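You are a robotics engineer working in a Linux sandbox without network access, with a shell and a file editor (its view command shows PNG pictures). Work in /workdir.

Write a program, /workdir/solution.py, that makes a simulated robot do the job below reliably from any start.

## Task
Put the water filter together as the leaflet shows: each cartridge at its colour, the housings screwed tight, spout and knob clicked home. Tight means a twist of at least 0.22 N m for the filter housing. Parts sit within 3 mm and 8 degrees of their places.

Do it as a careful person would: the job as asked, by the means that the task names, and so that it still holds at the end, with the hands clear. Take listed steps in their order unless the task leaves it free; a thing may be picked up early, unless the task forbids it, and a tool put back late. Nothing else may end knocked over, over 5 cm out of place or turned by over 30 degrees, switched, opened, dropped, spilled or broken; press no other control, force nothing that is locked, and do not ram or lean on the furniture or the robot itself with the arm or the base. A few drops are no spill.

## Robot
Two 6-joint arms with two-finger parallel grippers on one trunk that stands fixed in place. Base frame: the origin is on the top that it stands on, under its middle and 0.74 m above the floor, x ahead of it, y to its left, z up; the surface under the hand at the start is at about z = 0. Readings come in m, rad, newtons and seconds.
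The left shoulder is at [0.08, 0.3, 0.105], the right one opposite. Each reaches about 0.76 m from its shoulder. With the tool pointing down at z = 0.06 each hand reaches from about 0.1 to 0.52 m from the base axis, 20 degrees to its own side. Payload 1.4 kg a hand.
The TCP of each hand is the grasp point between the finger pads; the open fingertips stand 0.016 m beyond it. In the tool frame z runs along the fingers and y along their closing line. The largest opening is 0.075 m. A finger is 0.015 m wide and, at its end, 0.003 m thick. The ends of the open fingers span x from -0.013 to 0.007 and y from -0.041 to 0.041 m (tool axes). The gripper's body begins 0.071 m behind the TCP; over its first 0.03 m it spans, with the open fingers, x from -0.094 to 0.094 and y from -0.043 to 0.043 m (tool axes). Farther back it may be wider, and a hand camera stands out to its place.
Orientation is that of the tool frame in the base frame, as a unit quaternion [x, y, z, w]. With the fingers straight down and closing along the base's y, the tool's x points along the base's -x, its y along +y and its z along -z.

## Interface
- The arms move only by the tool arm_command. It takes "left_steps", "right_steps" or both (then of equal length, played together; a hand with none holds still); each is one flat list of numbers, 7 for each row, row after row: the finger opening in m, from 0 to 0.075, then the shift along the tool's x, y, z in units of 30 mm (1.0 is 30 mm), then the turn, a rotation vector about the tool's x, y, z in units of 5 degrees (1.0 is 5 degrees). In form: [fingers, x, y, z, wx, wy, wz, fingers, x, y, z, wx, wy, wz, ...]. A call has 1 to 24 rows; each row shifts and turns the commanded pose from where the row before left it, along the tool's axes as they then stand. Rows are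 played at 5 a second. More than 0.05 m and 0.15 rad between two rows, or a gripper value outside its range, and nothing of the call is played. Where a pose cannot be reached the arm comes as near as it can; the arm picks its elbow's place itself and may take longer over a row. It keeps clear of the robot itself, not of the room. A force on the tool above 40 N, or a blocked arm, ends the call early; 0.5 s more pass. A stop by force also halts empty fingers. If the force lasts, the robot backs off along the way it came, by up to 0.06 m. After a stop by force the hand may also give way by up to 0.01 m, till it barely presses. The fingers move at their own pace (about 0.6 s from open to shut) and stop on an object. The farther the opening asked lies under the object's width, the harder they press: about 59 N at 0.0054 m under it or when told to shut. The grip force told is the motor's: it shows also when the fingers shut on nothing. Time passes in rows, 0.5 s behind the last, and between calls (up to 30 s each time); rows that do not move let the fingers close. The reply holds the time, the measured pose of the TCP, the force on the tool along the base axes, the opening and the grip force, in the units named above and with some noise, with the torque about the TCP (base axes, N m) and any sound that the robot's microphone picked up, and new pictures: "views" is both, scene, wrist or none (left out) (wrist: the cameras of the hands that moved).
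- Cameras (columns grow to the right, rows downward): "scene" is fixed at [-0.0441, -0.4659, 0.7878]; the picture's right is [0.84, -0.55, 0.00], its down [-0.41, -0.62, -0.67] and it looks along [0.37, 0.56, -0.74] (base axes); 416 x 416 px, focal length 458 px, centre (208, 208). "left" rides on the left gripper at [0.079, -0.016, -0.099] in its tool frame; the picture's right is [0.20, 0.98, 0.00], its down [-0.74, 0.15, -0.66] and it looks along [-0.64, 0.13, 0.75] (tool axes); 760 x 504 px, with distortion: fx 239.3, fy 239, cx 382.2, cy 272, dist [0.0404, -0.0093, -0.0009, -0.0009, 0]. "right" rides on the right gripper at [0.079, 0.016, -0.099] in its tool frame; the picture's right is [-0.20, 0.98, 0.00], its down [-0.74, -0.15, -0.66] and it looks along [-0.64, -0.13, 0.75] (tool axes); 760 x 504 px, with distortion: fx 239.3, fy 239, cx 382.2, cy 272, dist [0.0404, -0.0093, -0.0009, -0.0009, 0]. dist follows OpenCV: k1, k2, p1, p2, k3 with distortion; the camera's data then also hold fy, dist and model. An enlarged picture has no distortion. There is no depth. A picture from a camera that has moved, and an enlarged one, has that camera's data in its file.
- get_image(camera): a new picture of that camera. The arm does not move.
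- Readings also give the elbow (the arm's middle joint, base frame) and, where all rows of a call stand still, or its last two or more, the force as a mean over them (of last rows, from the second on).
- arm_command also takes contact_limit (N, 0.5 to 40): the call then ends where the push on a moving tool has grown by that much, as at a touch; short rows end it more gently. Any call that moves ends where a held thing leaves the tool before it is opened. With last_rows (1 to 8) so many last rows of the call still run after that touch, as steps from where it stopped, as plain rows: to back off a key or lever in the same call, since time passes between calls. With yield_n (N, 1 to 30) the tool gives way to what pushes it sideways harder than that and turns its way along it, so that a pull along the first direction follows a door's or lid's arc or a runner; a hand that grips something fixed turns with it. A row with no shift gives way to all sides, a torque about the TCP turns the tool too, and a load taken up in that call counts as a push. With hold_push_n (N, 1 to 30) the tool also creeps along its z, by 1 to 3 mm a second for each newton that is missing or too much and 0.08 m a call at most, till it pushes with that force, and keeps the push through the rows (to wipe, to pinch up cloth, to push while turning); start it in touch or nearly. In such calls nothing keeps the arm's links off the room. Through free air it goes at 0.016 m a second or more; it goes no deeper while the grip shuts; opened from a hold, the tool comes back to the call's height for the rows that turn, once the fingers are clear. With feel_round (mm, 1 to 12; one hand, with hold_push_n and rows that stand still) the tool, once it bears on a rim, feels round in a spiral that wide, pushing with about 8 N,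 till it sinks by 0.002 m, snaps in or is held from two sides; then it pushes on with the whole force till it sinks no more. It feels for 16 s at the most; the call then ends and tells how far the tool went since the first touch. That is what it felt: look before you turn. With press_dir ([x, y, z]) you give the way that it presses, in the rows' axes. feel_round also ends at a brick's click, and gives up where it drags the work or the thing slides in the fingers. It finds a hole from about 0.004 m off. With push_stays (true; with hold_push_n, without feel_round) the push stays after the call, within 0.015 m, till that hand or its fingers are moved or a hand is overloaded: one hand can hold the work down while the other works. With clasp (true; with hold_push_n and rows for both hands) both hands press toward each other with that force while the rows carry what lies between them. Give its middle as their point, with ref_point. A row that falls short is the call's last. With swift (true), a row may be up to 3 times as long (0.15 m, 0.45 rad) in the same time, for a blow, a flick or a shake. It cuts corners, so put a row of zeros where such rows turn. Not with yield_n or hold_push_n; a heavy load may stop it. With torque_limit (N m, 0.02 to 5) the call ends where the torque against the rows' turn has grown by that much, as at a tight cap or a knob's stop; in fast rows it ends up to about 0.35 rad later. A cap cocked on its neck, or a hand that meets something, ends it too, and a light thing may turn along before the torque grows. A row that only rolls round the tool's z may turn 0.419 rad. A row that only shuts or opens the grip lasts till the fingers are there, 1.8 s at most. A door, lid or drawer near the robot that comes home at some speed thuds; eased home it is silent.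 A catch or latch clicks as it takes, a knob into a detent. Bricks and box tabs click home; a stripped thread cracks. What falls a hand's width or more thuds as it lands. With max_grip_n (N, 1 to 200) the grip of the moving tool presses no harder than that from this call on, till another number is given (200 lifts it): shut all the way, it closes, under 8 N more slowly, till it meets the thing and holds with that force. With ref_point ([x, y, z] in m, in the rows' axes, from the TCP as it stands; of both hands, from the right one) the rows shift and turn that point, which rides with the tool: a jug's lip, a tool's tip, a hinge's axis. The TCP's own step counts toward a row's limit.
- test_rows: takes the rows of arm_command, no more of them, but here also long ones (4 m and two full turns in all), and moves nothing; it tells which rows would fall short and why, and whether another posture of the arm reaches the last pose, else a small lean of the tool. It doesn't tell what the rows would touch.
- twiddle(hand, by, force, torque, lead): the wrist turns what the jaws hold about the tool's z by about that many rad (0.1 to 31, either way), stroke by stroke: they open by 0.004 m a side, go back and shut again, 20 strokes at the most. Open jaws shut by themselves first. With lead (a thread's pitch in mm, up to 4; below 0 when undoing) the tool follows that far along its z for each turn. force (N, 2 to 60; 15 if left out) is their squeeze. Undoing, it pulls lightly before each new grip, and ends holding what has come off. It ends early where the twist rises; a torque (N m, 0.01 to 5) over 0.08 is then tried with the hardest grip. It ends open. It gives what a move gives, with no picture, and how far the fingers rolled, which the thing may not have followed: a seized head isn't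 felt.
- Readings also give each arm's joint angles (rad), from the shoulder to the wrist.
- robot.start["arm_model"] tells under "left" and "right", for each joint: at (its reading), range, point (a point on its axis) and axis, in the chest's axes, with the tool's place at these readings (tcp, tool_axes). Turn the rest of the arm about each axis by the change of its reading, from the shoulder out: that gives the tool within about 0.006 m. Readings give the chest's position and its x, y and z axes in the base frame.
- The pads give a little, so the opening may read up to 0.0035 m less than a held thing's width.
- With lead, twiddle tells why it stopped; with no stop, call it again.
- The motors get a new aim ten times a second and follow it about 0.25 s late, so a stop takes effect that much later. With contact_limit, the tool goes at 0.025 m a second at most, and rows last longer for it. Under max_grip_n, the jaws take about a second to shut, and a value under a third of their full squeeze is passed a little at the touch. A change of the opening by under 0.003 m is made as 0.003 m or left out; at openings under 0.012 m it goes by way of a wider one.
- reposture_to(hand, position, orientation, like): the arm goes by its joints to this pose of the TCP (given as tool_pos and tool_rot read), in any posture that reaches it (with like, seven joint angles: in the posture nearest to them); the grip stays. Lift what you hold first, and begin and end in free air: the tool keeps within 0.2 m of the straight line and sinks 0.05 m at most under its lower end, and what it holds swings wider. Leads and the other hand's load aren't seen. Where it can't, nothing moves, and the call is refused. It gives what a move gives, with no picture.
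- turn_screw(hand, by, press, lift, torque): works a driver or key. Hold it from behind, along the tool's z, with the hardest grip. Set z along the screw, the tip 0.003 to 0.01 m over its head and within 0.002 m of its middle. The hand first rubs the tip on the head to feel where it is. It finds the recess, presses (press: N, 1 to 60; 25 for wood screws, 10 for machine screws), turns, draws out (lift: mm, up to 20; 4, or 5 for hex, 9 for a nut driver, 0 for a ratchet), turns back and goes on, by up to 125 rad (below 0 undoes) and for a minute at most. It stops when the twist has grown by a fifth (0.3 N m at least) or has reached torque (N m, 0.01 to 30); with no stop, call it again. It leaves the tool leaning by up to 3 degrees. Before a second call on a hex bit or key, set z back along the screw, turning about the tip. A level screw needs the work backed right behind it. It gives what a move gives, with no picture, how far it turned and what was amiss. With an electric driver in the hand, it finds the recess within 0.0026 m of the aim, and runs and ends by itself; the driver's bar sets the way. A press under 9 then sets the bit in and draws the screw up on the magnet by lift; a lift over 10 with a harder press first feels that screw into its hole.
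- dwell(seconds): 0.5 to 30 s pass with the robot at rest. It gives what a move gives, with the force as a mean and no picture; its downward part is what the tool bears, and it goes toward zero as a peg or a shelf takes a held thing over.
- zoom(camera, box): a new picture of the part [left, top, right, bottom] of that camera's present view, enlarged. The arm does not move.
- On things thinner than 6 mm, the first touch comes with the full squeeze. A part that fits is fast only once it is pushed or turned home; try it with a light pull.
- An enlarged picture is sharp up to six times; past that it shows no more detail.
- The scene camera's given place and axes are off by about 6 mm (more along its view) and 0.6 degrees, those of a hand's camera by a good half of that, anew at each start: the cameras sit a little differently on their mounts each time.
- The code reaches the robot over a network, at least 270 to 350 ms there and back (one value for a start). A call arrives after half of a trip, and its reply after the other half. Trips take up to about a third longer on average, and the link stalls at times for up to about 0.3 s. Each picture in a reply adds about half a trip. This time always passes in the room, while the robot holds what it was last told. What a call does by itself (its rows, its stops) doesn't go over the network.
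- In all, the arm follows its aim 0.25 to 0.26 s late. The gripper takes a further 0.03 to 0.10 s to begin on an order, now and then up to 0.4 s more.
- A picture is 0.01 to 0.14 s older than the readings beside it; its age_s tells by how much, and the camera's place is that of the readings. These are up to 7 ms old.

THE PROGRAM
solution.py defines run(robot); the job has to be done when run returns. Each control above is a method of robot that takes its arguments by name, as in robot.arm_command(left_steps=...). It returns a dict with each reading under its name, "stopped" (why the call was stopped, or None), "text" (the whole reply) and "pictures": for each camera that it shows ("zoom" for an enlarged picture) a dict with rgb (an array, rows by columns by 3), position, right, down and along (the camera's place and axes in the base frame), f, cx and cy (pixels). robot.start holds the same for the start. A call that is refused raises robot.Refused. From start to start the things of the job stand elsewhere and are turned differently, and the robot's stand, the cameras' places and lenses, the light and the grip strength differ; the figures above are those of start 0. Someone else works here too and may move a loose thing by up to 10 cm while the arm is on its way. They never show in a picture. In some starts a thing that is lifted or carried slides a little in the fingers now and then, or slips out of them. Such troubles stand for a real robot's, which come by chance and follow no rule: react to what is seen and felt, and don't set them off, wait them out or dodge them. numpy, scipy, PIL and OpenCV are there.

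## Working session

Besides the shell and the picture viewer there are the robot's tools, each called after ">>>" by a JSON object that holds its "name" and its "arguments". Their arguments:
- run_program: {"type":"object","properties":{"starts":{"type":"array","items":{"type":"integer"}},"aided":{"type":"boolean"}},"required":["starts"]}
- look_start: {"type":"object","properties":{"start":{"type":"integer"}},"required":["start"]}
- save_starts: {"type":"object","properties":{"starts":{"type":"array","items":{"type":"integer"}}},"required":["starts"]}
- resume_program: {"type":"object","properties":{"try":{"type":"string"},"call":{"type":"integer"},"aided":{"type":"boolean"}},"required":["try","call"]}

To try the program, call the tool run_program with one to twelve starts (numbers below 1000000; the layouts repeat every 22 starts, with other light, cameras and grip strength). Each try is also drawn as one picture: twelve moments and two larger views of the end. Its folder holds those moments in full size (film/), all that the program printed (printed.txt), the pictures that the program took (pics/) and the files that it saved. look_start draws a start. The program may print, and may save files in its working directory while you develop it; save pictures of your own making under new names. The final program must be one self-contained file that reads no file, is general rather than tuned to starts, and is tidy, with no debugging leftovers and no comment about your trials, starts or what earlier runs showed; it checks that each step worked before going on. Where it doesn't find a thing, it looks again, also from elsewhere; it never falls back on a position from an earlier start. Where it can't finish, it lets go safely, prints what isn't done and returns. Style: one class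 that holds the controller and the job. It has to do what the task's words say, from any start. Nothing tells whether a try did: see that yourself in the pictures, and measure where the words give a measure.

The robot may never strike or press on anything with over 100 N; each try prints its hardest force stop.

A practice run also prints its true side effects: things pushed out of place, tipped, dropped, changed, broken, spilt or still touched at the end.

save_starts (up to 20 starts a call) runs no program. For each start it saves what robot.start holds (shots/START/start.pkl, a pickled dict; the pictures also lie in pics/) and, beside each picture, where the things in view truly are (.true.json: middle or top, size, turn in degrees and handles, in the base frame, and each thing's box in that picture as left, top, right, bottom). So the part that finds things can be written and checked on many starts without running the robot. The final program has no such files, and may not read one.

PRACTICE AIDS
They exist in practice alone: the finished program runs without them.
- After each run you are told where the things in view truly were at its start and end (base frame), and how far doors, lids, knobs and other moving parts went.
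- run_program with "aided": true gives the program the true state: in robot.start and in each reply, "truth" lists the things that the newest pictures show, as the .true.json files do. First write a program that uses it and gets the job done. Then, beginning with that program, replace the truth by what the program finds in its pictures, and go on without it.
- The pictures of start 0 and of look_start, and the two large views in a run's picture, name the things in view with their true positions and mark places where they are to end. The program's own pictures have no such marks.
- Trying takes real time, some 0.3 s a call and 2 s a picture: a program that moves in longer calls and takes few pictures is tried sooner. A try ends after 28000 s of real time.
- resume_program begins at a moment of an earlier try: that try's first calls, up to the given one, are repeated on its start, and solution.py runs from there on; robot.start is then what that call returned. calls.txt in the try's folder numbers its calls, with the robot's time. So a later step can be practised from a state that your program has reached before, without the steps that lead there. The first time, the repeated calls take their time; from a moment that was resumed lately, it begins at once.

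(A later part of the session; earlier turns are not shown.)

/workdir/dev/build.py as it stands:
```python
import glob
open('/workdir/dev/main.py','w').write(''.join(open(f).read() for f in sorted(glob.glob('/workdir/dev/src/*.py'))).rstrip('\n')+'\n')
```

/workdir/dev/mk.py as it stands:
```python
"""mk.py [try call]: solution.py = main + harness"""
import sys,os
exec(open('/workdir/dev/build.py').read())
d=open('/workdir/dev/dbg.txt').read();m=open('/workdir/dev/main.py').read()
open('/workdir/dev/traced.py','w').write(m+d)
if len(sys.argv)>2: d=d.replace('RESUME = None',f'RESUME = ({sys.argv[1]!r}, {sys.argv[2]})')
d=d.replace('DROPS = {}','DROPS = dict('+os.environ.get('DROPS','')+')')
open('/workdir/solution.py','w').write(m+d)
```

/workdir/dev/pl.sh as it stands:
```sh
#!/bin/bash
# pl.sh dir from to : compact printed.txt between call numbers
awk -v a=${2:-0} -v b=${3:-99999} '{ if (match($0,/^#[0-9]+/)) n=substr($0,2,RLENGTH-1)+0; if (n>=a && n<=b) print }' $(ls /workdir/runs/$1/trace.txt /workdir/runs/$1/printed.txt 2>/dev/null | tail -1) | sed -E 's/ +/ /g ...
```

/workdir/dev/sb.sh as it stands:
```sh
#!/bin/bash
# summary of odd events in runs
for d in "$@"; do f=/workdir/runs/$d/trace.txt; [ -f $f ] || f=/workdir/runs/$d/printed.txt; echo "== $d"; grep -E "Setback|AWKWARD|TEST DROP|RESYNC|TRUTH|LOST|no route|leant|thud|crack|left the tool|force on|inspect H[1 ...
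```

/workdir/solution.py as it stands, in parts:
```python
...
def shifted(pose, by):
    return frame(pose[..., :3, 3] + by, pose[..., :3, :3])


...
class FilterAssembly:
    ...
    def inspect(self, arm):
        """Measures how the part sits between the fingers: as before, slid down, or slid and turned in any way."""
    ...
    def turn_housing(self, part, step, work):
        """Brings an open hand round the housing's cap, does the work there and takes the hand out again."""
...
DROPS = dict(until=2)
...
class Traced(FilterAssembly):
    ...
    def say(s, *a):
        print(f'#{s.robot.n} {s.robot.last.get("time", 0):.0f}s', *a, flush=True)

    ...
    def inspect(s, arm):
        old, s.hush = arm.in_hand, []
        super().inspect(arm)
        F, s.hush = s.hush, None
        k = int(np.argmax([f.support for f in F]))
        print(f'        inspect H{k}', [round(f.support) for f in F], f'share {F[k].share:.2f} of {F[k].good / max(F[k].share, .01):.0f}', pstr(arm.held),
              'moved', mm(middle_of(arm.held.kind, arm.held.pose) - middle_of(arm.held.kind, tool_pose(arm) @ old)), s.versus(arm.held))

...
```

```bash
cd /workdir/dev; ls /workdir/runs/044_start26/state*.pkl | tr '\n' ' '; N=400 ./pl.sh 044_start26 640 760 | head -70; DROPS="until=9" python mk.py 044_start26 666
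```

```text
/workdir/runs/044_start26/state101.pkl /workdir/runs/044_start26/state102.pkl /workdir/runs/044_start26/state128.pkl /workdir/runs/044_start26/state137.pkl /workdir/runs/044_start26/state138.pkl /workdir/runs/044_start26/state152.pkl /workdir/runs/044_start26/state189.pkl /workdir/runs/044_start26/state215.pkl /workdir/runs/044_start26/state216.pkl /workdir/runs/044_start26/state238.pkl /workdir/runs/044_start26/state239.pkl /workdir/runs/044_start26/state270.pkl /workdir/runs/044_start26/state271.pkl /workdir/runs/044_start26/state310.pkl /workdir/runs/044_start26/state378.pkl /workdir/runs/044_start26/state379.pkl /workdir/runs/044_start26/state416.pkl /workdir/runs/044_start26/state42.pkl /workdir/runs/044_start26/state455.pkl /workdir/runs/044_start26/state537.pkl /workdir/runs/044_start26/state538.pkl /workdir/runs/044_start26/state591.pkl /workdir/runs/044_start26/state61.pkl /workdir/runs/044_start26/state654.pkl /workdir/runs/044_start26/state655.pkl /workdir/runs/044_start26/state666.pkl /workdir/runs/044_start26/state730.pkl /workdir/runs/044_start26/state74.pkl /workdir/runs/044_start26/state75.pkl /workdir/runs/044_start26/state761.pkl /workdir/runs/044_start26/state762.pkl /workdir/runs/044_start26/state794.pkl /workdir/runs/044_start26/state821.pkl /workdir/runs/044_start26/state94.pkl #644 1586s stroke 11 9 twist 0.34
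#646 1589s shut 53.6 29.5
 twist 0.26
 twist 0.44
 twist 0.58
#654 1600s look l 165 0.86 
 blue housing n1 79 0.98 0.58/0.98 [0.4 -43.7 47.9] ax [-1. -1. 1000.] moved [0.3 0.3 -1.6] ERR [-0.7 0.3 -2.1] tilt 0.1/0
#654 1600s === step 8 blue housing try 3
#655 1600s === step 9 teal knob try 1
#656 1600s take teal knob [99.7 -70.9 10. ] ax [-0. 0. 1000.] left tilt 0 at [1. 0.3 21. ]
#658 1606s look l 66 0.93 
 teal knob n1 28 0.67 0.76/0.83 [99.4 -71.6 10.2] ax [1. -2. 1000.] moved [-0.2 -0.7 0.2] ERR [-1.6 -0.7 0.2] tilt 0.1/0
#661 1613s shut 24.3 50.0
#663 1616s look l 67 0.99 
 inspect H0 [25, 17, 13] 1.00 of 20 [99.7 -70.6 35.1] ax [7. -0. 1000.] moved [0.2 0.2 -1.8] ERR [-1.2 0.4 -0.9] tilt 0.4/0
#663 1616s TEST DROP (0.4233708077851567, 0.0363)
#665 1627s LOST teal knob [-26.2 -113.8 98.7] ax [-1. 0. 1000.]
Setback: the knob slipped out of the fingers.
#665 1627s === recover
#666 1629s === step 9 teal knob try 3
#667 1629s TRUTH flow knob [81. -84. 21.] 0 -42.0
#669 1633s look l 94 0.94 
 teal knob n2 0 0.00 0.00/0.00 UNSOUND [-113.5 -440. 0. ] ax [0. 0. 1000.] moved [0. 0. 0.] ERR [-194.5 -356. -10. ] tilt 0.0/0
 teal knob n2 0 0.00 0.00/0.00 UNSOUND [-124.5 -411.5 12.7] ax [1000. 0. 0.] moved [0. 0. 0.] ERR [-194.5 -327.5 -8.3] tilt 90.0/0
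 teal knob n2 0 0.00 -1.07/1.07 UNSOUND [-26. -114. 49.] ax [0. 0. 1000.] moved [0. 0. 0.] ERR [-107. -30. 39.] tilt 0.0/0
#672 1642s look l 187 0.96 
 teal knob n3 0 0.00 0.00/0.00 UNSOUND [-180.1 -417.8 0. ] ax [0. 0. 1000.] moved [0. 0. 0.] ERR [-261.1 -333.8 -10. ] tilt 0.0/0
 teal knob n3 0 0.00 0.00/0.00 UNSOUND [-191.1 -332.1 12.7] ax [1000. 0. 0.] moved [0. 0. 0.] ERR [-261.1 -248.1 -8.3] tilt 90.0/0
 teal knob n3 0 0.00 -2.07/2.07 UNSOUND [-26. -114. 49.] ax [0. 0. 1000.] moved [0. 0. 0.] ERR [-107. -30. 39.] tilt 0.0/0
#674 1649s look l 115 0.96 
 teal knob n4 0 0.00 0.00/0.00 UNSOUND [-227.8 680.7 0. ] ax [0. 0. 1000.] moved [0. 0. 0.] ERR [-308.8 764.7 -10. ] tilt 0.0/0
 teal knob n4 0 0.00 0.00/0.00 UNSOUND [-248.3 -722.6 12.7] ax [1000. 0. 0.] moved [0. 0. 0.] ERR [-318.3 -638.6 -8.3] tilt 90.0/0
 teal knob n4 0 0.00 -3.07/3.07 UNSOUND [-26. -114. 49.] ax [0. 0. 1000.] moved [0. 0. 0.] ERR [-107. -30. 39.] tilt 0.0/0
#676 1656s look l 196 0.98 
 teal knob n5 0 0.00 0.00/0.00 UNSOUND [-240.5 -525.8 0. ] ax [0. 0. 1000.] moved [0. 0. 0.] ERR [-321.5 -441.8 -10. ] tilt 0.0/0
 teal knob n5 0 0.00 0.00/0.00 UNSOUND [-251.5 -516.2 12.7] ax [1000. 0. 0.] moved [0. 0. 0.] ERR [-321.5 -432.2 -8.3] tilt 90.0/0
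 teal knob n5 0 0.00 -4.07/4.07 UNSOUND [-26. -114. 49.] ax [0. 0. 1000.] moved [0. 0. 0.] ERR [-107. -30. 39.] tilt 0.0/0
#680 1670s look r 99 0.89 
 teal knob n6 0 0.00 0.00/0.00 UNSOUND [-208.7 -589.3 0. ] ax [0. 0. 1000.] moved [0. 0. 0.] ERR [-289.7 -505.3 -10. ] tilt 0.0/0
 teal knob n6 0 0.00 0.00/0.00 UNSOUND [-219.7 -446.4 12.7] ax [1000. 0. 0.] moved [0. 0. 0.] ERR [-289.7 -362.4 -8.3] tilt 90.0/0
 teal knob n6 0 0.00 -5.07/5.07 UNSOUND [-26. -114. 49.] ax [0. 0. 1000.] moved [0. 0. 0.] ERR [-107. -30. 39.] tilt 0.0/0
#683 1683s look l 14 1.0 UNS
 teal knob n7 0 0.00 0.00/0.00 UNSOUND [-291.3 -757.5 0. ] ax [0. 0. 1000.] moved [0. 0. 0.] ERR [-372.3 -673.5 -10. ] tilt 0.0/0
 teal knob n7 0 0.00 0.00/0.00 UNSOUND [-229.2 242.6 12.7] ax [1000. 0. 0.] moved [0. 0. 0.] ERR [-299.2 326.6 -8.3] tilt 90.0/0
 teal knob n7 0 0.00 -5.07/5.07 UNSOUND [-26. -114. 49.] ax [0. 0. 1000.] moved [0. 0. 0.] ERR [-107. -30. 39.] tilt 0.0/0
#685 1689s look l 43 0.81 
 teal knob n8 0 0.00 0.00/0.00 UNSOUND [-180.1 169.6 0. ] ax [0. 0. 1000.] moved [0. 0. 0.] ERR [-261.1 253.6 -10. ] tilt 0.0/0
 teal knob n8 0 0.00 0.00/0.00 UNSOUND [-245.1 -141.6 12.7] ax [1000. 0. 0.] moved [0. 0. 0.] ERR [-315.1 -57.6 -8.3] tilt 90.0/0
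 teal knob n8 0 0.00 -5.07/5.07 UNSOUND [-26. -114. 49.] ax [0. 0. 1000.] moved [0. 0. 0.] ERR [-107. -30. 39.] tilt 0.0/0
#687 1696s look l 23 1.0 
 teal knob n9 0 0.00 0.00/0.00 UNSOUND [-167.4 -773.4 0. ] ax [0. 0. 1000.] moved [0. 0. 0.] ERR [-248.4 -689.4 -10. ] tilt 0.0/0
 teal knob n9 0 0.00 0.00/0.00 UNSOUND [-257.8 -138.4 12.7] ax [1000. 0. 0.] moved [0. 0. 0.] ERR [-327.8 -54.4 -8.3] tilt 90.0/0
 teal knob n9 0 0.00 -5.07/5.07 UNSOUND [-26. -114. 49.] ax [0. 0. 1000.] moved [0. 0. 0.] ERR [-107. -30. 39.] tilt 0.0/0
#689 1703s look l 13 0.59 UNS
 teal knob n10 0 0.00 0.00/0.00 UNSOUND [-173.8 -763.9 0. ] ax [0. 0. 1000.] moved [0. 0. 0.] ERR [-254.8 -679.9 -10. ] tilt 0.0/0
 teal knob n10 0 0.00 0.00/0.00 UNSOUND [-264.2 509.3 12.7] ax [1000. 0. 0.] moved [0. 0. 0.] ERR [-334.2 593.3 -8.3] tilt 90.0/0
 teal knob n10 0 0.00 -5.07/5.07 UNSOUND [-26. -114. 49.] ax [0. 0. 1000.] moved [0. 0. 0.] ERR [-107. -30. 39.] tilt 0.0/0
#692 1719s look l 0 0.0 UNS
 teal knob n11 0 0.00 0.00/0.00 UNSOUND [-126.2 -671.8 0. ] ax [0. 0. 1000.] moved [0. 0. 0.] ERR [-207.2 -587.8 -10. ] tilt 0.0/0
 teal knob n11 0 0.00 0.00/0.00 UNSOUND [-184.8 128.3 12.7] ax [1000. 0. 0.] moved [0. 0. 0.] ERR [-254.8 212.3 -8.3] tilt 90.0/0
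 teal knob n11 0 0.00 -5.07/5.07 UNSOUND [-26. -114. 49.] ax [0. 0. 1000.] moved [0. 0. 0.] ERR [-107. -30. 39.] tilt 0.0/0
#694 1727s look l 4 1.0 UNS
 teal knob n12 0 0.00 0.00/0.00 UNSOUND [-307.1 -147.9 0. ] ax [0. 0. 1000.] moved [0. 0. 0.] ERR [-388.1 -63.9 -10. ] tilt 0.0/0
 teal knob n12 0 0.00 0.00/0.00 UNSOUND [-143.5 -649.6 12.7] ax [1000. 0. 0.] moved [0. 0. 0.] ERR [-213.5 -565.6 -8.3] tilt 90.0/0
 teal knob n12 0 0.00 -5.07/5.07 UNSOUND [-26. -114. 49.] ax [0. 0. 1000.] moved [0. 0. 0.] ERR [-107. -30. 39.] tilt 0.0/0
#696 1737s look l 47 0.69 
 teal knob n13 0 0.00 0.00/0.00 UNSOUND [-227.8 -363.8 0. ] ax [0. 0. 1000.] moved [0. 0. 0.] ERR [-308.8 -279.8 -10. ] tilt 0.0/0
 teal knob n13 0 0.00 0.00/0.00 UNSOUND [-200.7 -697.2 12.7] ax [1000. 0. 0.] moved [0. 0. 0.] ERR [-270.7 -613.2 -8.3] tilt 90.0/0
 teal knob n13 0 0.00 -5.07/5.07 UNSOUND [-26. -114. 49.] ax [0. 0. 1000.] moved [0. 0. 0.] ERR [-107. -30. 39.] tilt 0.0/0
#698 1744s look l 29 0.97 
```

>>> {"name": "resume_program", "arguments": {"try": "044_start26", "call": 666, "aided": true}}

```text
start 26: the program ran to its end; ended at 1721 s after 42 calls; force stops 0; side effects: none; picture: runs/048_start26/film.png
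truly, at the start (base frame, m): housing seal middle [0.415, 0.34, 0.021], turned -90.0 degrees; sediment cartridge middle [0.13, 0.439, 0.018], turned 91.0 degrees; housing seal middle [0.415, 0.248, 0.021], turned -90.0 degrees; carbon cartridge middle [0.33, 0.42, 0.055], turned -90.0 degrees; housing seal middle [0.415, 0.156, 0.021], turned -90.0 degrees; ceramic cartridge middle [0.217, 0.462, 0.055], turned -168.0 degrees; filter housing middle [0.245, -0.08, 0.066], turned -90.0 degrees; filter housing middle [0.251, -0.206, 0.037], turned -173.0 degrees; filter housing middle [0.303, -0.102, 0.037], turned 175.0 degrees; filter spout middle [0.43, -0.048, 0.087], turned -90.0 degrees; flow knob middle [0.38, 0.074, 0.021], turned -29.0 degrees; grey filter board middle [0.355, 0.145, 0.014], turned -90.0 degrees; water filter base middle [0.28, 0.145, 0.046], turned -90.0 degrees; leaflet middle [0.644, 0.106, 0.133], turned -87.0 degrees
truly, at the end (base frame, m): housing seal middle [0.279, 0.102, 0.048], turned 135.0 degrees; carbon cartridge middle [0.279, 0.183, 0.107], turned -150.0 degrees; housing seal middle [0.28, 0.183, 0.048], turned -31.0 degrees; ceramic cartridge middle [0.28, 0.102, 0.107], turned 97.0 degrees; filter housing middle [0.28, 0.101, 0.106], turned -141.0 degrees; filter housing middle [0.279, 0.183, 0.106], turned 76.0 degrees; filter spout middle [0.43, -0.049, 0.087], turned -90.0 degrees; flow knob middle [0.254, 0.031, 0.06], turned 151.0 degrees; water filter base middle [0.279, 0.145, 0.046], turned -90.0 degrees; grey filter board middle [0.355, 0.145, 0.014], turned -90.0 degrees; leaflet middle [0.644, 0.106, 0.133], turned -87.0 degrees
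```

```bash
cd /workdir/dev; N=400 ./pl.sh 048_start26 | head -70; ls /workdir/runs/044_start23/state*.pkl | tr '\n' ' '; N=400 ./pl.sh 044_start23 100 140 | head -50; DROPS="until=2" python mk.py 044_start23 122
```

```text
#666 1629s === step 9 teal knob try 3
#667 1629s TRUTH flow knob [81. -84. 21.] 0 -42.0
#669 1634s look l 92 0.92 
 teal knob n1 0 0.00 0.00/0.00 UNSOUND [102.4 -652.8 0. ] ax [0. 0. 1000.] moved [0. 0. 0.] 
 teal knob n1 0 0.00 0.00/0.00 UNSOUND [-108.6 -671.8 12.7] ax [1000. 0. 0.] moved [0. 0. 0.] 
 teal knob n2 0 0.00 -1.07/1.07 UNSOUND [-26. -114. 49.] ax [0. 0. 1000.] moved [0. 0. 0.] 
#672 1642s look l 189 0.97 
 teal knob n2 13 0.32 -0.30/0.92 UNSOUND [19.7 -87.2 48.8] ax [-49. 118. 992.] moved [2.4 1.8 3.2] ERR [-61.9 -1.9 38.7] tilt 7.3/0
 teal knob n1 13 0.81 0.32/0.32 [82.5 -94.8 21.6] ax [-236. 971. 26.] moved [-0.4 0.3 -0.8] ERR [-1.1 -0.1 0.9] tilt 88.5/0
 teal knob n3 0 0.00 -2.07/2.07 UNSOUND [-26. -114. 49.] ax [0. 0. 1000.] moved [0. 0. 0.] ERR [-107. -30. 39.] tilt 0.0/0
#674 1649s look l 117 0.95 
 teal knob n1 19 1.00 0.45/0.45 [82.3 -83.8 8.4] ax [8. -18. 1000.] moved [-1. 0.4 -1.6] ERR [1.4 -0. -1.6] tilt 1.1/0
 teal knob n1 12 0.80 0.31/0.31 [82.7 -94.9 22. ] ax [-246. 969. 10.] moved [-0.2 0.2 -0.6] ERR [-1. -0.3 1.1] tilt 89.4/0
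 teal knob n4 0 0.00 -3.07/3.07 UNSOUND [-26. -114. 49.] ax [0. 0. 1000.] moved [0. 0. 0.] ERR [-107. -30. 39.] tilt 0.0/0
#677 1659s look l 63 0.79 
 teal knob n2 54 0.93 1.34/1.34 [78.3 -85.7 11.2] ax [97. 244. 965.] moved [-0.9 1.4 0.8] ERR [-1.6 1. 0.8] tilt 15.3/0
 teal knob n2 37 0.64 1.20/1.34 [89.8 -85.6 21.7] ax [-973. 210. -92.] moved [-1.1 -2. -2. ] ERR [-1.9 0.7 -0.3] tilt 95.3/0
 teal knob n4 0 0.00 -3.07/3.07 UNSOUND [-26. -114. 49.] ax [0. 0. 1000.] moved [0. 0. 0.] ERR [-107. -30. 39.] tilt 0.0/0
#677 1659s take teal knob [79.4 -83. 10. ] ax [0. -0. 1000.] left tilt 0 at [1. 0. 21.]
#679 1665s look l 50 0.98 
 teal knob n1 22 0.52 0.67/0.78 [79.6 -84.7 10. ] ax [-0. -2. 1000.] moved [0.3 -1.7 -0. ] ERR [-1.4 -0.8 -0. ] tilt 0.1/0
#682 1672s shut 24.3 49.9
#684 1674s look l 45 0.9 
 inspect H0 [12, 4, -1] 0.68 of 22 [79.1 -85.3 36. ] ax [10. -10. 1000.] moved [-0.3 -0.1 -1. ] ERR [-1.8 -0.4 -1. ] tilt 0.8/0
#688 1692s look l 48 0.98 
 inspect H0 [28, 20, 14] 0.95 of 21 [-26.8 -114.2 98.3] ax [2. 3. 1000.] moved [-0.4 -0. -0.1] ERR [-0.8 0.8 0.3] tilt 0.2/0
#694 1702s lower 15.0 [-26.3 -113.7 63.4] ax [2. -1. 1000.]
#695 1702s look l 41 0.95 
 inspect H0 [27, 19, 13] 0.95 of 21 [-26.3 -113.3 63.5] ax [5. -2. 1000.] moved [0.2 0.1 0.2] ERR [-0.3 0.7 0.5] tilt 0.3/0
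#696 1705s lower 13.0 [-27.5 -115. 62. ] ax [0. 1. 1000.]
#698 1708s press 2.5 [-26.2 -113.4 49.8] ax [1. 1. 1000.] [0.2, -0.7, 5.2] 
#699 1709s press 7 [-27.2 -113.6 48.8] ax [5. 2. 1000.] [0.7, 0.0, 10.1] 
#700 1710s press 12 [-27.4 -113.4 48.4] ax [7. -0. 1000.] [0.7, -0.7, 15.5] 
 #701 heard: snap
#701 1712s press 16 [-28.2 -112.9 47. ] ax [7. -4. 1000.] [0.3, -0.6, 18.3] CLICK
#702 1713s press 19 [-28.6 -111.7 45.4] ax [11. -6. 1000.] [0.2, -0.5, 22.0] CLICK
#706 1719s look l 52 1.0 
 teal knob n1 31 0.74 1.00/1.00 [-26.1 -113.7 48.7] ax [-3. 6. 1000.] moved [-0.1 0.3 -0.3] ERR [-1.1 0.3 -0.3] tilt 0.4/0
#706 1719s === step 9 teal knob try 4
#708 1719s end; cpu 13
/workdir/runs/044_start23/state1006.pkl /workdir/runs/044_start23/state110.pkl /workdir/runs/044_start23/state111.pkl /workdir/runs/044_start23/state122.pkl /workdir/runs/044_start23/state136.pkl /workdir/runs/044_start23/state142.pkl /workdir/runs/044_start23/state146.pkl /workdir/runs/044_start23/state149.pkl /workdir/runs/044_start23/state156.pkl /workdir/runs/044_start23/state196.pkl /workdir/runs/044_start23/state207.pkl /workdir/runs/044_start23/state268.pkl /workdir/runs/044_start23/state333.pkl /workdir/runs/044_start23/state350.pkl /workdir/runs/044_start23/state364.pkl /workdir/runs/044_start23/state372.pkl /workdir/runs/044_start23/state373.pkl /workdir/runs/044_start23/state395.pkl /workdir/runs/044_start23/state396.pkl /workdir/runs/044_start23/state42.pkl /workdir/runs/044_start23/state425.pkl /workdir/runs/044_start23/state426.pkl /workdir/runs/044_start23/state462.pkl /workdir/runs/044_start23/state463.pkl /workdir/runs/044_start23/state486.pkl /workdir/runs/044_start23/state523.pkl /workdir/runs/044_start23/state559.pkl /workdir/runs/044_start23/state635.pkl /workdir/runs/044_start23/state636.pkl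 /workdir/runs/044_start23/state66.pkl /workdir/runs/044_start23/state662.pkl /workdir/runs/044_start23/state711.pkl /workdir/runs/044_start23/state75.pkl /workdir/runs/044_start23/state76.pkl /workdir/runs/044_start23/state785.pkl /workdir/runs/044_start23/state786.pkl /workdir/runs/044_start23/state837.pkl /workdir/runs/044_start23/state913.pkl /workdir/runs/044_start23/state914.pkl /workdir/runs/044_start23/state952.pkl /workdir/runs/044_start23/state953.pkl /workdir/runs/044_start23/state978.pkl /workdir/runs/044_start23/state99.pkl #102 280s look l 159 0.96 
#110 292s look l 162 0.97 
 black seal n1 27 1.00 0.50/0.50 [-0.9 37.8 44.8] ax [-3. 20. 1000.] moved [-0.9 -0.1 -0.7] ERR [0.1 -0.1 -1.2] tilt 1.2/0
#110 292s === step 1 black seal try 3
#111 292s === step 2 black seal try 1
#112 292s take black seal [134.8 194.4 19. ] ax [0. -0. 1000.] left tilt 10 at [-25. 1.3 14.5]
#114 301s look l 125 0.89 
 black seal n1 46 0.74 0.57/0.66 [134.5 197.5 19.8] ax [1. 2. 1000.] moved [-0.2 3.1 0.8] ERR [-0.5 2.5 0.8] tilt 0.1/0
#117 309s shut 5.3 16.7
#119 311s look l 125 0.73 
 inspect H0 [51, 43, 37] 1.00 of 38 [132.6 196.7 49.4] ax [1. 2. 1000.] moved [-0.5 -0.9 0.1] ERR [-0.4 1.7 0.4] tilt 0.1/0
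#119 311s TEST DROP (0.267150348769684, 0.0173)
#121 325s LOST black seal [0.1 -44.7 119.9] ax [1. 8. 1000.]
Setback: the seal slipped out of the fingers.
#121 325s === recover
#122 327s === step 2 black seal try 3
#123 327s TRUTH housing seal [146. 153. 17.] 10 -91.0
#125 331s look l 105 0.88 
 black seal n2 12 0.52 0.07/0.29 [-36.9 465.4 2.1] ax [-23. -61. 998.] moved [-0.4 2.8 2.1] ERR [-35.9 345.3 -43.9] tilt 3.7/0
 black seal n2 0 0.00 0.00/0.00 UNSOUND [0. 120. 45.5] ax [0. 0. 1000.] moved [0. 0. 0.] ERR [1. -0. -0.5] tilt 0.0/0
#127 338s look l 241 0.87 
 black seal n3 65 0.90 0.50/0.83 [146.3 152.4 13. ] ax [-8. -163. 987.] moved [-3.2 1.6 3. ] ERR [0.3 -0.9 -2. ] tilt 9.4/10
 black seal n3 33 1.00 0.00/0.00 [-0.9 119.9 45.3] ax [-5. 1. 1000.] moved [-0.9 -0.1 -0.2] ERR [0.1 -0.1 -0.7] tilt 0.3/0
#129 346s look l 214 0.98 
 black seal n4 106 0.78 1.10/1.80 [144.4 153.9 13.3] ax [-5. -150. 989.] moved [-5.1 3.1 3.3] ERR [-1.6 0.6 -1.7] tilt 8.6/10
 black seal n4 66 1.00 0.00/0.00 [-0.8 38. 44.8] ax [5. 4. 1000.] moved [-0.8 -0. -0.7] ERR [0.2 -0. -1.2] tilt 0.4/0
#129 346s take black seal [144.4 153.6 10. ] ax [-0. -0. 1000.] left tilt 0 at [7.4 23.9 14.5]
#131 354s look l 36 0.88 
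 black seal n1 29 0.48 0.40/0.94 [145.5 154.1 12.1] ax [-7. -12. 1000.] moved [1.1 0.4 2.1] ERR [-0.5 1. -2.9] tilt 0.8/10
#134 363s shut 8.6 20.0
Setback: the fingers missed the seal.
#134 363s === recover
#136 367s === step 2 black seal try 5
#137 367s take black seal [145.5 154. 10. ] ax [0. 0. 1000.] left tilt 0 at [-21.2 13.4 14.5]
#139 373s look l 49 0.88 
 black seal n1 30 0.50 0.52/0.82 [147.2 155.4 10.7] ax [2. 2. 1000.] moved [1.8 1.4 0.7] ERR [0.2 -0.6 -4.3] tilt 0.2/10
Setback: the fingers met something on their way to the seal.
```

>>> {"name": "resume_program", "arguments": {"try": "044_start23", "call": 122, "aided": true}}

```text
start 23: the program ran to its end; ended at 402 s after 37 calls; force stops 0; side effects: none; picture: runs/049_start23/film.png
truly, at the start (base frame, m): housing seal middle [0.415, 0.24, 0.021], turned -90.0 degrees; sediment cartridge middle [0.254, 0.248, 0.055], turned 47.0 degrees; housing seal middle [0.415, 0.148, 0.021], turned -90.0 degrees; carbon cartridge middle [0.301, 0.327, 0.055], turned -11.0 degrees; housing seal middle [0.415, 0.056, 0.021], turned -90.0 degrees; ceramic cartridge middle [0.223, 0.36, 0.055], turned 135.0 degrees; filter housing middle [0.221, -0.169, 0.037], turned 86.0 degrees; filter housing middle [0.217, -0.306, 0.037], turned 172.0 degrees; filter housing middle [0.413, -0.269, 0.037], turned 91.0 degrees; filter spout middle [0.43, -0.148, 0.087], turned -90.0 degrees; flow knob middle [0.473, -0.101, 0.021], turned 45.0 degrees; grey filter board middle [0.355, 0.045, 0.014], turned -90.0 degrees; water filter base middle [0.28, 0.045, 0.046], turned -90.0 degrees; leaflet middle [0.639, 0.047, 0.133], turned -92.0 degrees
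truly, at the end (base frame, m): housing seal middle [0.28, 0.001, 0.048], turned -60.0 degrees; sediment cartridge middle [0.254, 0.248, 0.055], turned 47.0 degrees; housing seal middle [0.279, 0.165, 0.048], turned -32.0 degrees; housing seal middle [0.279, 0.083, 0.048], turned -40.0 degrees; ceramic cartridge middle [0.223, 0.36, 0.055], turned 134.0 degrees; filter housing middle [0.221, -0.169, 0.037], turned 86.0 degrees; filter housing middle [0.217, -0.306, 0.037], turned 172.0 degrees; filter housing middle [0.413, -0.269, 0.037], turned 91.0 degrees; filter spout middle [0.43, -0.149, 0.087], turned -90.0 degrees; flow knob middle [0.473, -0.101, 0.021], turned 45.0 degrees; water filter base middle [0.28, 0.045, 0.046], turned -90.0 degrees; grey filter board middle [0.355, 0.045, 0.014], turned -90.0 degrees; leaflet middle [0.639, 0.047, 0.133], turned -92.0 degrees
```

```bash
cd /workdir/dev; N=400 ./pl.sh 049_start23 | head -70
```

```text
#122 327s === step 2 black seal try 3
#123 327s TRUTH housing seal [146. 153. 17.] 10 -91.0
#125 331s look l 106 0.88 
 black seal n2 5 0.14 0.02/0.47 UNSOUND [194.4 -322.3 9.1] ax [-6. 1. 1000.] moved [-0.1 4.3 -0.9] ERR [195.4 -360.2 -36.9] tilt 0.3/0
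 black seal n1 0 0.00 0.00/0.00 UNSOUND [0. 120. 45.5] ax [0. 0. 1000.] moved [0. 0. 0.] ERR [1. -0. -0.5] tilt 0.0/0
 black seal n1 0 0.00 0.00/0.00 UNSOUND [1. 120. 53.] ax [315. 0. 949.] moved [0. 0. 0.] ERR [2.6 -0. 6.9] tilt 18.3/0
#127 336s look l 164 0.91 
 black seal n2 58 0.81 0.52/0.82 [144.6 152.5 14.1] ax [6. -161. 987.] moved [-1.8 1.6 4.1] ERR [-1.3 -0.9 -0.9] tilt 9.3/10
 black seal n1 20 1.00 0.00/0.00 [-0.8 120.4 45.2] ax [8. -5. 1000.] moved [-0.8 0.4 -0.3] ERR [0.2 0.4 -0.8] tilt 0.5/0
 black seal n2 23 0.56 -0.16/0.06 UNSOUND [-1.4 38.4 50.9] ax [-155. -178. 972.] moved [-0.9 1.5 -2. ] ERR [-0.7 0. 4.9] tilt 13.7/0
#129 343s look l 208 0.96 
 black seal n3 93 0.67 1.29/1.78 [144.8 153.6 13.5] ax [2. -166. 986.] moved [-1.7 2.7 3.5] ERR [-1.2 0.2 -1.5] tilt 9.6/10
 black seal n2 64 0.93 0.00/0.00 [-0.7 37.9 45.1] ax [-1. 5. 1000.] moved [-0.7 -0.1 -0.4] ERR [0.3 -0.1 -0.9] tilt 0.3/0
 black seal n3 66 0.94 0.00/0.00 [-0.5 38. 45.2] ax [-12. 1. 1000.] moved [0.2 1.4 -7.7] ERR [0.4 0. -0.8] tilt 0.7/0
#129 343s take black seal [144.8 153.6 13.5] ax [2. -166. 986.] left tilt 0 at [-5.6 24.9 14.5]
#132 352s look l 27 1.0 
 black seal n1 44 0.71 0.68/0.87 [145.8 153.4 12.4] ax [3. -163. 986.] moved [1. -0.2 -1.1] ERR [-0.2 0.1 -2.6] tilt 9.4/10
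#135 359s shut 7.3 29.1
#137 362s look l 22 0.92 
 inspect H0 [54, 48, 42] 0.95 of 44 [144.8 156.5 37.3] ax [8. -180. 984.] moved [-0.7 1.3 -1.2] ERR [-0.2 0.1 -0.7] tilt 10.4/10
#140 371s look l 158 0.91 
 inspect H0 [60, 52, 46] 0.95 of 44 [0.2 -41.5 119.3] ax [2. -2. 1000.] moved [0.1 0.2 -0.2] ERR [-0.8 0.5 -0.7] tilt 0.2/1
#141 375s lower 19.0 [-0.1 -43.9 83.9] ax [1. 0. 1000.]
#142 375s look l 157 0.93 
 inspect H0 [62, 54, 48] 0.98 of 44 [0.1 -43.4 83.8] ax [2. 2. 1000.] moved [0.1 0.1 -0.1] ERR [-0.9 -0.4 -1.2] tilt 0.2/1
#143 378s lower 3.0 [0.1 -43.5 67.8] ax [-1. 0. 1000.]
#144 378s look l 167 0.94 
 inspect H0 [55, 47, 41] 0.95 of 44 [0.2 -43.7 67.9] ax [-3. 2. 1000.] moved [0. 0.1 0. ] ERR [0.2 0.3 -1.1] tilt 0.2/1
#145 381s lower 0 [-0.6 -43.7 64.4] ax [3. -2. 1000.]
#147 386s === step 2 black seal try 4
#148 386s tamp [0. -44. 53.5] ax [0. 0. 1000.]
#150 388s look l 177 0.95 
#157 399s look l 177 0.96 
 black seal n1 25 0.96 0.50/0.50 [-0.2 -43.4 43.5] ax [14. 10. 1000.] moved [-0.2 0.6 -2. ] ERR [-0.2 0.6 -2.5] tilt 1.0/0
 black seal n1 29 0.71 0.31/0.69 [-0.5 -45.7 52.6] ax [-237. 99. 966.] moved [0.5 -2.3 -0.3] ERR [-0.9 -1.5 6.6] tilt 14.9/0
#157 399s === step 2 black seal try 5
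#159 399s end; cpu 13
```

```bash
cd /workdir/dev; python - <<'E'
d=open('dbg.txt').read()
d=d.replace("""    def inspect(s, arm):
        old, s.hush = arm.in_hand, []
""","""    def inspect(s, arm):
        import random
        key = 'blind_' + arm.held.kind.name
        if getattr(s, 'blind', 0) or DROPS.get(key, 0) > 0 and random.random() < 0.3:
            s.blind = 1 - getattr(s, 'blind', 0)
            DROPS[key] -= s.blind
            raise RuntimeError('TEST DROP blind')
        old, s.hush = arm.in_hand, []
""")
d=d.replace("""    def put_aside(s, arm):""","""    def turn_housing(s, part, step, work):
        super().turn_housing(part, step, work)
        if part.fast and DROPS.get('unscrew') and step is s.steps[5 + DROPS['unscrew']]:
            DROPS.pop('unscrew')
            s.say('  TEST DROP unscrew')
            part.pose = shifted(part.pose, 0.006 * Z)

    def put_aside(s, arm):""")
open('dbg.txt','w').write(d)
E
DROPS="blind_seal=1,blind_cartridge=1,blind_housing=1,blind_knob=1,blind_spout=1,unscrew=2,knoberr=5" python mk.py; cp -r src src_049; tail -5 /workdir/solution.py; grep -n "^DROPS\|^RESUME" /workdir/solution.py
```

```text
    try:
        job.run()
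    except StopIteration:
        pass
    job.say('end; cpu', round(time.process_time()))
2031:RESUME = None
2032:DROPS = dict(blind_seal=1,blind_cartridge=1,blind_housing=1,blind_knob=1,blind_spout=1,unscrew=2,knoberr=5)
```

>>> {"name": "run_program", "arguments": {"starts": [39,47,52,57], "aided": true}}

```text
start 39: the program ran to its end; ended at 2773 s after 1132 calls; force stops 0; side effects: none; picture: runs/050_start39/film.png
truly, at the start (base frame, m): housing seal middle [0.415, 0.34, 0.021], turned -90.0 degrees; sediment cartridge middle [0.289, 0.349, 0.055], turned 160.0 degrees; housing seal middle [0.415, 0.248, 0.021], turned -90.0 degrees; carbon cartridge middle [0.34, 0.433, 0.055], turned 46.0 degrees; housing seal middle [0.415, 0.156, 0.021], turned -90.0 degrees; ceramic cartridge middle [0.223, 0.482, 0.055], turned 5.0 degrees; filter housing middle [0.245, -0.08, 0.066], turned -90.0 degrees; filter housing middle [0.28, -0.203, 0.037], turned 160.0 degrees; filter housing middle [0.326, -0.113, 0.037], turned -93.0 degrees; filter spout middle [0.43, -0.048, 0.087], turned -90.0 degrees; flow knob middle [0.373, 0.072, 0.021], turned -93.0 degrees; grey filter board middle [0.355, 0.145, 0.014], turned -90.0 degrees; water filter base middle [0.28, 0.145, 0.046], turned -90.0 degrees; leaflet middle [0.64, 0.178, 0.133], turned -88.0 degrees
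truly, at the end (base frame, m): housing seal middle [0.279, 0.266, 0.048], turned 85.0 degrees; sediment cartridge middle [0.279, 0.266, 0.107], turned -127.0 degrees; housing seal middle [0.279, 0.102, 0.048], turned -9.0 degrees; carbon cartridge middle [0.279, 0.184, 0.107], turned -15.0 degrees; housing seal middle [0.28, 0.183, 0.048], turned -36.0 degrees; ceramic cartridge middle [0.279, 0.102, 0.107], turned -86.0 degrees; filter housing middle [0.28, 0.266, 0.106], turned -40.0 degrees; filter housing middle [0.279, 0.102, 0.106], turned 173.0 degrees; filter housing middle [0.28, 0.184, 0.106], turned -38.0 degrees; flow knob middle [0.253, 0.032, 0.06], turned 88.0 degrees
The filter is put together.

start 47: the program ran to its end; ended at 2811 s after 1109 calls; force stops 0; side effects: none; picture: runs/050_start47/film.png
truly, at the start (base frame, m): housing seal middle [0.415, 0.29, 0.021], turned -90.0 degrees; sediment cartridge middle [0.221, 0.319, 0.055], turned 154.0 degrees; housing seal middle [0.415, 0.198, 0.021], turned -90.0 degrees; carbon cartridge middle [0.377, 0.379, 0.055], turned -114.0 degrees; housing seal middle [0.415, 0.106, 0.021], turned -90.0 degrees; ceramic cartridge middle [0.23, 0.434, 0.055], turned 65.0 degrees; filter housing middle [0.201, -0.132, 0.037], turned 108.0 degrees; filter housing middle [0.357, -0.173, 0.037], turned 130.0 degrees; filter spout middle [0.43, -0.098, 0.087], turned -90.0 degrees; flow knob middle [0.451, -0.024, 0.021], turned -132.0 degrees; grey filter board middle [0.355, 0.095, 0.014], turned -90.0 degrees; water filter base middle [0.28, 0.095, 0.046], turned -90.0 degrees; leaflet middle [0.638, 0.079, 0.133], turned -90.0 degrees
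truly, at the end (base frame, m): housing seal middle [0.278, 0.216, 0.048], turned 70.0 degrees; sediment cartridge middle [0.279, 0.216, 0.107], turned 10.0 degrees; housing seal middle [0.278, 0.052, 0.048], turned -148.0 degrees; carbon cartridge middle [0.278, 0.134, 0.107], turned -174.0 degrees; housing seal middle [0.279, 0.135, 0.048], turned -47.0 degrees; ceramic cartridge middle [0.278, 0.053, 0.107], turned -25.0 degrees; filter housing middle [0.279, 0.216, 0.106], turned 101.0 degrees; filter housing middle [0.278, 0.052, 0.106], turned -119.0 degrees; filter housing middle [0.279, 0.134, 0.106], turned -168.0 degrees; filter spout middle [0.299, -0.071, 0.125], turned -90.0 degrees; flow knob middle [0.252, -0.018, 0.06], turned 17.0 degrees
The filter is put together.

start 52: the program ran to its end; ended at 2539 s after 1020 calls; force stops 0; side effects: none; picture: runs/050_start52/film.png
truly, at the start (base frame, m): housing seal middle [0.415, 0.29, 0.021], turned -90.0 degrees; sediment cartridge middle [0.216, 0.329, 0.055], turned 89.0 degrees; housing seal middle [0.415, 0.198, 0.021], turned -90.0 degrees; carbon cartridge middle [0.342, 0.396, 0.055], turned 93.0 degrees; housing seal middle [0.415, 0.106, 0.021], turned -90.0 degrees; ceramic cartridge middle [0.219, 0.428, 0.055], turned 101.0 degrees; filter housing middle [0.245, -0.13, 0.066], turned -90.0 degrees; filter housing middle [0.245, -0.22, 0.066], turned -90.0 degrees; filter housing middle [0.34, -0.175, 0.066], turned -90.0 degrees; filter spout middle [0.43, -0.098, 0.087], turned -90.0 degrees; flow knob middle [0.501, 0.069, 0.021], turned 6.0 degrees; grey filter board middle [0.355, 0.095, 0.014], turned -90.0 degrees; water filter base middle [0.28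, 0.095, 0.046], turned -90.0 degrees; leaflet middle [0.643, 0.167, 0.133], turned -87.0 degrees
truly, at the end (base frame, m): housing seal middle [0.279, 0.216, 0.048], turned 64.0 degrees; sediment cartridge middle [0.278, 0.217, 0.107], turned 120.0 degrees; housing seal middle [0.279, 0.052, 0.048], turned -167.0 degrees; carbon cartridge middle [0.278, 0.135, 0.107], turned 46.0 degrees; housing seal middle [0.279, 0.134, 0.048], turned -46.0 degrees; ceramic cartridge middle [0.278, 0.053, 0.107], turned 11.0 degrees; filter housing middle [0.279, 0.217, 0.106], turned -29.0 degrees; filter housing middle [0.278, 0.053, 0.106], turned 2.0 degrees; filter housing middle [0.279, 0.135, 0.106], turned 90.0 degrees; filter spout middle [0.299, -0.07, 0.125], turned -90.0 degrees; flow knob middle [0.252, -0.017, 0.06], turned -25.0 degrees
The filter is put together.

start 57: the program ran to its end; ended at 2865 s after 1167 calls; force stops 0; side effects: none; picture: runs/050_start57/film.png
truly, at the start (base frame, m): housing seal middle [0.415, 0.29, 0.021], turned -90.0 degrees; sediment cartridge middle [0.265, 0.32, 0.055], turned 105.0 degrees; housing seal middle [0.415, 0.198, 0.021], turned -90.0 degrees; carbon cartridge middle [0.33, 0.37, 0.055], turned -90.0 degrees; housing seal middle [0.415, 0.106, 0.021], turned -90.0 degrees; ceramic cartridge middle [0.116, 0.424, 0.018], turned -102.0 degrees; filter housing middle [0.246, -0.155, 0.037], turned -142.0 degrees; filter housing middle [0.2, -0.255, 0.037], turned 56.0 degrees; filter housing middle [0.356, -0.231, 0.037], turned -82.0 degrees; filter spout middle [0.43, -0.098, 0.087], turned -90.0 degrees; flow knob middle [0.452, 0.045, 0.021], turned 38.0 degrees; grey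 filter board middle [0.355, 0.095, 0.014], turned -90.0 degrees; water filter base middle [0.28, 0.095, 0.046], turned -90.0 degrees; leaflet middle [0.649, 0.095, 0.133], turned -90.0 degrees
truly, at the end (base frame, m): sediment cartridge middle [0.281, 0.215, 0.107], turned 15.0 degrees; housing seal middle [0.28, 0.215, 0.048], turned -33.0 degrees; carbon cartridge middle [0.28, 0.133, 0.107], turned -135.0 degrees; ceramic cartridge middle [0.279, 0.052, 0.107], turned -94.0 degrees; filter housing middle [0.28, 0.133, 0.106], turned 12.0 degrees; filter housing middle [0.28, 0.215, 0.106], turned -140.0 degrees; filter housing middle [0.28, 0.051, 0.106], turned 134.0 degrees; filter spout middle [0.308, -0.071, 0.125], turned -72.0 degrees; flow knob middle [0.253, -0.019, 0.06], turned -53.0 degrees
The filter is put together.
```

```bash
cd /workdir/dev; N=70 ./sb.sh 050_start39 050_start47 050_start52 050_start57
```

```text
== 050_start39
      2 Setback: TEST DROP blind.
      1 #69 209s LOST black seal [-143.4 -79.1 3.8] ax [-0. -2. 1000.]
      1 #77 230s LOST black seal [135.1 194.7 19. ] ax [-0. -0. 1000.]
      1 Setback: the seal is not where it was.
      2 Setback: TEST DROP blind.
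      1 #210 537s LOST yellow cartridge [-163.3 -261.9 11.3] ax [179. 672. 718.]
      1  inspect H1 [22, 35, 29] share 0.97 of 37 [-174.4 -269.6 47.5] ax [233. 972. -10.] moved [0.2 -0.4 0.5] ERR [1. 1.1 1. ] tilt 90.6/90
      1  inspect H1 [20, 28, 26] share 0.97 of 37 [-89.2 435.1 50.2] ax [-32. 4. 1000.] moved [1.9 -0.4 -1. ] ERR [1.4 -1.8 0.2] tilt 1.8/1
      1 #345 859s TRUTH filter housing [48. -232. 37.] 90 87.0
      2 Setback: TEST DROP blind.
      1 #463 1168s LOST blue housing [-45. 427.2 25. ] ax [-931. 248. 269.]
      1 #465 1174s TRUTH filter housing [-90. 442. 27.] 90 75.0
      1  inspect H1 [35, 36, 31] share 0.82 of 51 [-33.9 428.6 54.3] ax [-970. 242. 6.] moved [0.6 0.9 -2. ] ERR [0.8 0.2 0.6] tilt 89.7/90
      1 #609 1526s TEST DROP unscrew
      1 Setback: the housing met something on its way down.
      1 #743 1880s TRUTH filter housing [-133. -194. 56.] 0 169.0
      1 Setback: the housing met something on its way down.
      2 Setback: TEST DROP blind.
      1 Setback: no room to lay the spout down.
      1 The filter is put together.
== 050_start47
      1  inspect H2 [33, -21, 37] share 1.00 of 37 [138.5 95.7 45.2] ax [-11. 5. 1000.] moved [-0.4 -5.5 -0.2] ERR [0.5 -1.3 -2.8] tilt 0.7/1
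      2 Setback: TEST DROP blind.
      1 #83 316s LOST black seal [-133.4 -42.2 1.6] ax [3. 1. 1000.]
      2 Setback: TEST DROP blind.
      1 #220 618s LOST yellow cartridge [-179.5 -16.9 13. ] ax [504. 497. 707.]
      1  inspect H2 [42, 35, 43] share 0.91 of 58 [70.1 -448.7 45. ] ax [20. 2. 1000.] moved [1.2 2. -3.8] ERR [1.3 2.4 -3. ] tilt 1.2/1
      2 Setback: TEST DROP blind.
      1 #530 1414s LOST blue housing [217.7 -491.2 28.1] ax [-261. 965. 5.]
      1 #534 1431s TRUTH filter housing [206. -448. 27.] 90 15.0
      1 #663 1744s TEST DROP unscrew
      1  inspect H1 [41, 46, 34] share 0.94 of 49 [-1.1 -48.3 190.8] ax [11. 21. 1000.] moved [0.1 -0.1 -0.1] ERR [-0.4 0.9 -1.2] tilt 1.4/2
      2 Setback: cannot make out how the knob sits in the fingers.
      1 #1018 2586s LOST teal knob [-131.3 -39.1 5.7] ax [-69. -256. 964.]
      1  no route (0.02, 0.5)
      1  no route (0.02, 0.1)
      2 Setback: TEST DROP blind.
      1 Setback: no room to lay the spout down.
      1 The filter is put together.
== 050_start52
      2 Setback: TEST DROP blind.
      1 #96 334s LOST black seal [-24.4 424.9 5.1] ax [-8. 7. 1000.]
      2 Setback: TEST DROP blind.
      1 #234 658s LOST yellow cartridge [-166.2 -239.9 13. ] ax [188. 668. 720.]
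      1  inspect H1 [18, 29, 25] share 0.89 of 36 [-164.6 -237.1 45.9] ax [274. 962. 3.] moved [-0.3 -0.7 -0.5] ERR [0.8 0.2 0. ] tilt 89.8/90
      1  inspect H1 [22, 77, 74] share 0.97 of 69 [-5.1 40.3 116.2] ax [50. -36. 998.] moved [-2.6 1.7 -4.1] ERR [0.2 -0.3 -0.9] tilt 3.5/4
      2 Setback: TEST DROP blind.
      1 #369 988s LOST blue housing [-71. 475.5 29.6] ax [618. -621. 482.]
      1 #372 998s TRUTH filter housing [-70. 478. 27.] 90 -136.0
      1  inspect H1 [34, 67, 62] share 0.95 of 64 [-109.9 516.4 51.9] ax [689. -724. 5.] moved [0.9 -0.5 -3. ] ERR [0.7 -1.2 -1.8] tilt 89.7/90
      1  inspect H1 [51, 64, 63] share 0.96 of 69 [1.6 39.3 190.3] ax [-28. 13. 1000.] moved [0.1 0.1 -2.1] ERR [1.1 -0. -1.7] tilt 1.7/2
      1 #624 1575s TEST DROP unscrew
      1  inspect H1 [-10, 52, 42] share 0.91 of 67 [1.6 -46.8 155.6] ax [2. -10. 1000.] moved [0.2 0.3 -24.1] ERR [0.7 1.7 -2.4] tilt 0.6/1
      1 Setback: there is no place for the housing.
      1 #821 2082s TRUTH filter housing [-132. -107. 56.] 0 -13.0
      1  inspect H1 [4, 56, 49] share 0.88 of 74 [-131.7 -103.6 6.8] ax [-17. -9. 1000.] moved [0.7 1.1 -18.3] ERR [-0.6 -0.1 -1.2] tilt 1.1/1
      1 #864 2176s TRUTH filter housing [0. -44. 115.] 0 12.0
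      2 Setback: TEST DROP blind.
      1 Setback: no room to lay the spout down.
      1 The filter is put together.
== 050_start57
      2 Setback: TEST DROP blind.
      1 #102 288s LOST black seal [-133.1 -89. 6.3] ax [40. -176. 984.]
      2 Setback: TEST DROP blind.
      1 #199 507s LOST yellow cartridge [9.8 403.4 12.9] ax [-500. 497. 710.]
      1  inspect H1 [21, 61, 55] share 0.95 of 59 [2.2 120. 116.3] ax [-5. -7. 1000.] moved [-0.2 -0. -2.7] ERR [-0. -0.3 -0.7] tilt 0.5/0
      2 Setback: TEST DROP blind.
      1 #330 840s LOST blue housing [97.6 -396.7 26. ] ax [-258. -966. 7.]
      1 #334 852s TRUTH filter housing [84. -451. 27.] 90 -15.0
      1 Setback: the housing met something on its way down.
      1 #429 1106s TRUTH filter housing [44. -253. 66.] 180 -10.0
      1 #682 1712s TEST DROP unscrew
      1 #867 2150s take blue housing [43.9 -253.4 122. ] ax [0. 0. -1000.] right AWKWARD tilt -105 at [-1.6 -0.4 23.5]
      1  inspect H2 [35, 40, 43] share 0.92 of 48 [81.2 -368.7 55.1] ax [4. -1000. 7.] moved [-0.2 1. 1.2] ERR [0.5 0.3 -0.5] tilt 89.6/90
      2 Setback: TEST DROP blind.
      1 #1031 2555s LOST teal knob [-131.4 -91.2 1.6] ax [1. 7. 1000.]
      1  #1087 stopped in row 1 (right hand): the held thing left the tool; the commanded pose is now the measured one
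      1 #1088 2679s LOST chrome spout [147.9 -159.9 39.7] ax [17. -62. 998.]
      1 Setback: the spout slipped out of the fingers.
      1 #1090 2680s TRUTH filter spout [161. -192. 18.] 93 -149.0
      1 #1095 2697s take chrome spout [148.3 -110.9 19.3] ax [469. -882. -34.] right AWKWARDAWKWARD tilt 60 at [-0. -9. 91.4]
      2 Setback: TEST DROP blind.
      1 Setback: no room to lay the spout down.
      1  inspect H1 [12, 14, 11] share 0.72 of 61 [150.6 -112.4 48.4] ax [512. -854. -90.] moved [0.1 1.5 -1.4] yaw -149.5/-150.0 ERR [3.2 -3.5 -3.3] tilt 95.1/93
      1  inspect H2 [25, 32, 33] share 0.79 of 61 [21.7 -135.1 99.9] ax [-44. -5. 999.] moved [-1. 0.1 -0.4] yaw -86.2/-96.0 ERR [3.2 0.6 3.8] tilt 2.5/2
      1 The filter is put together.
```

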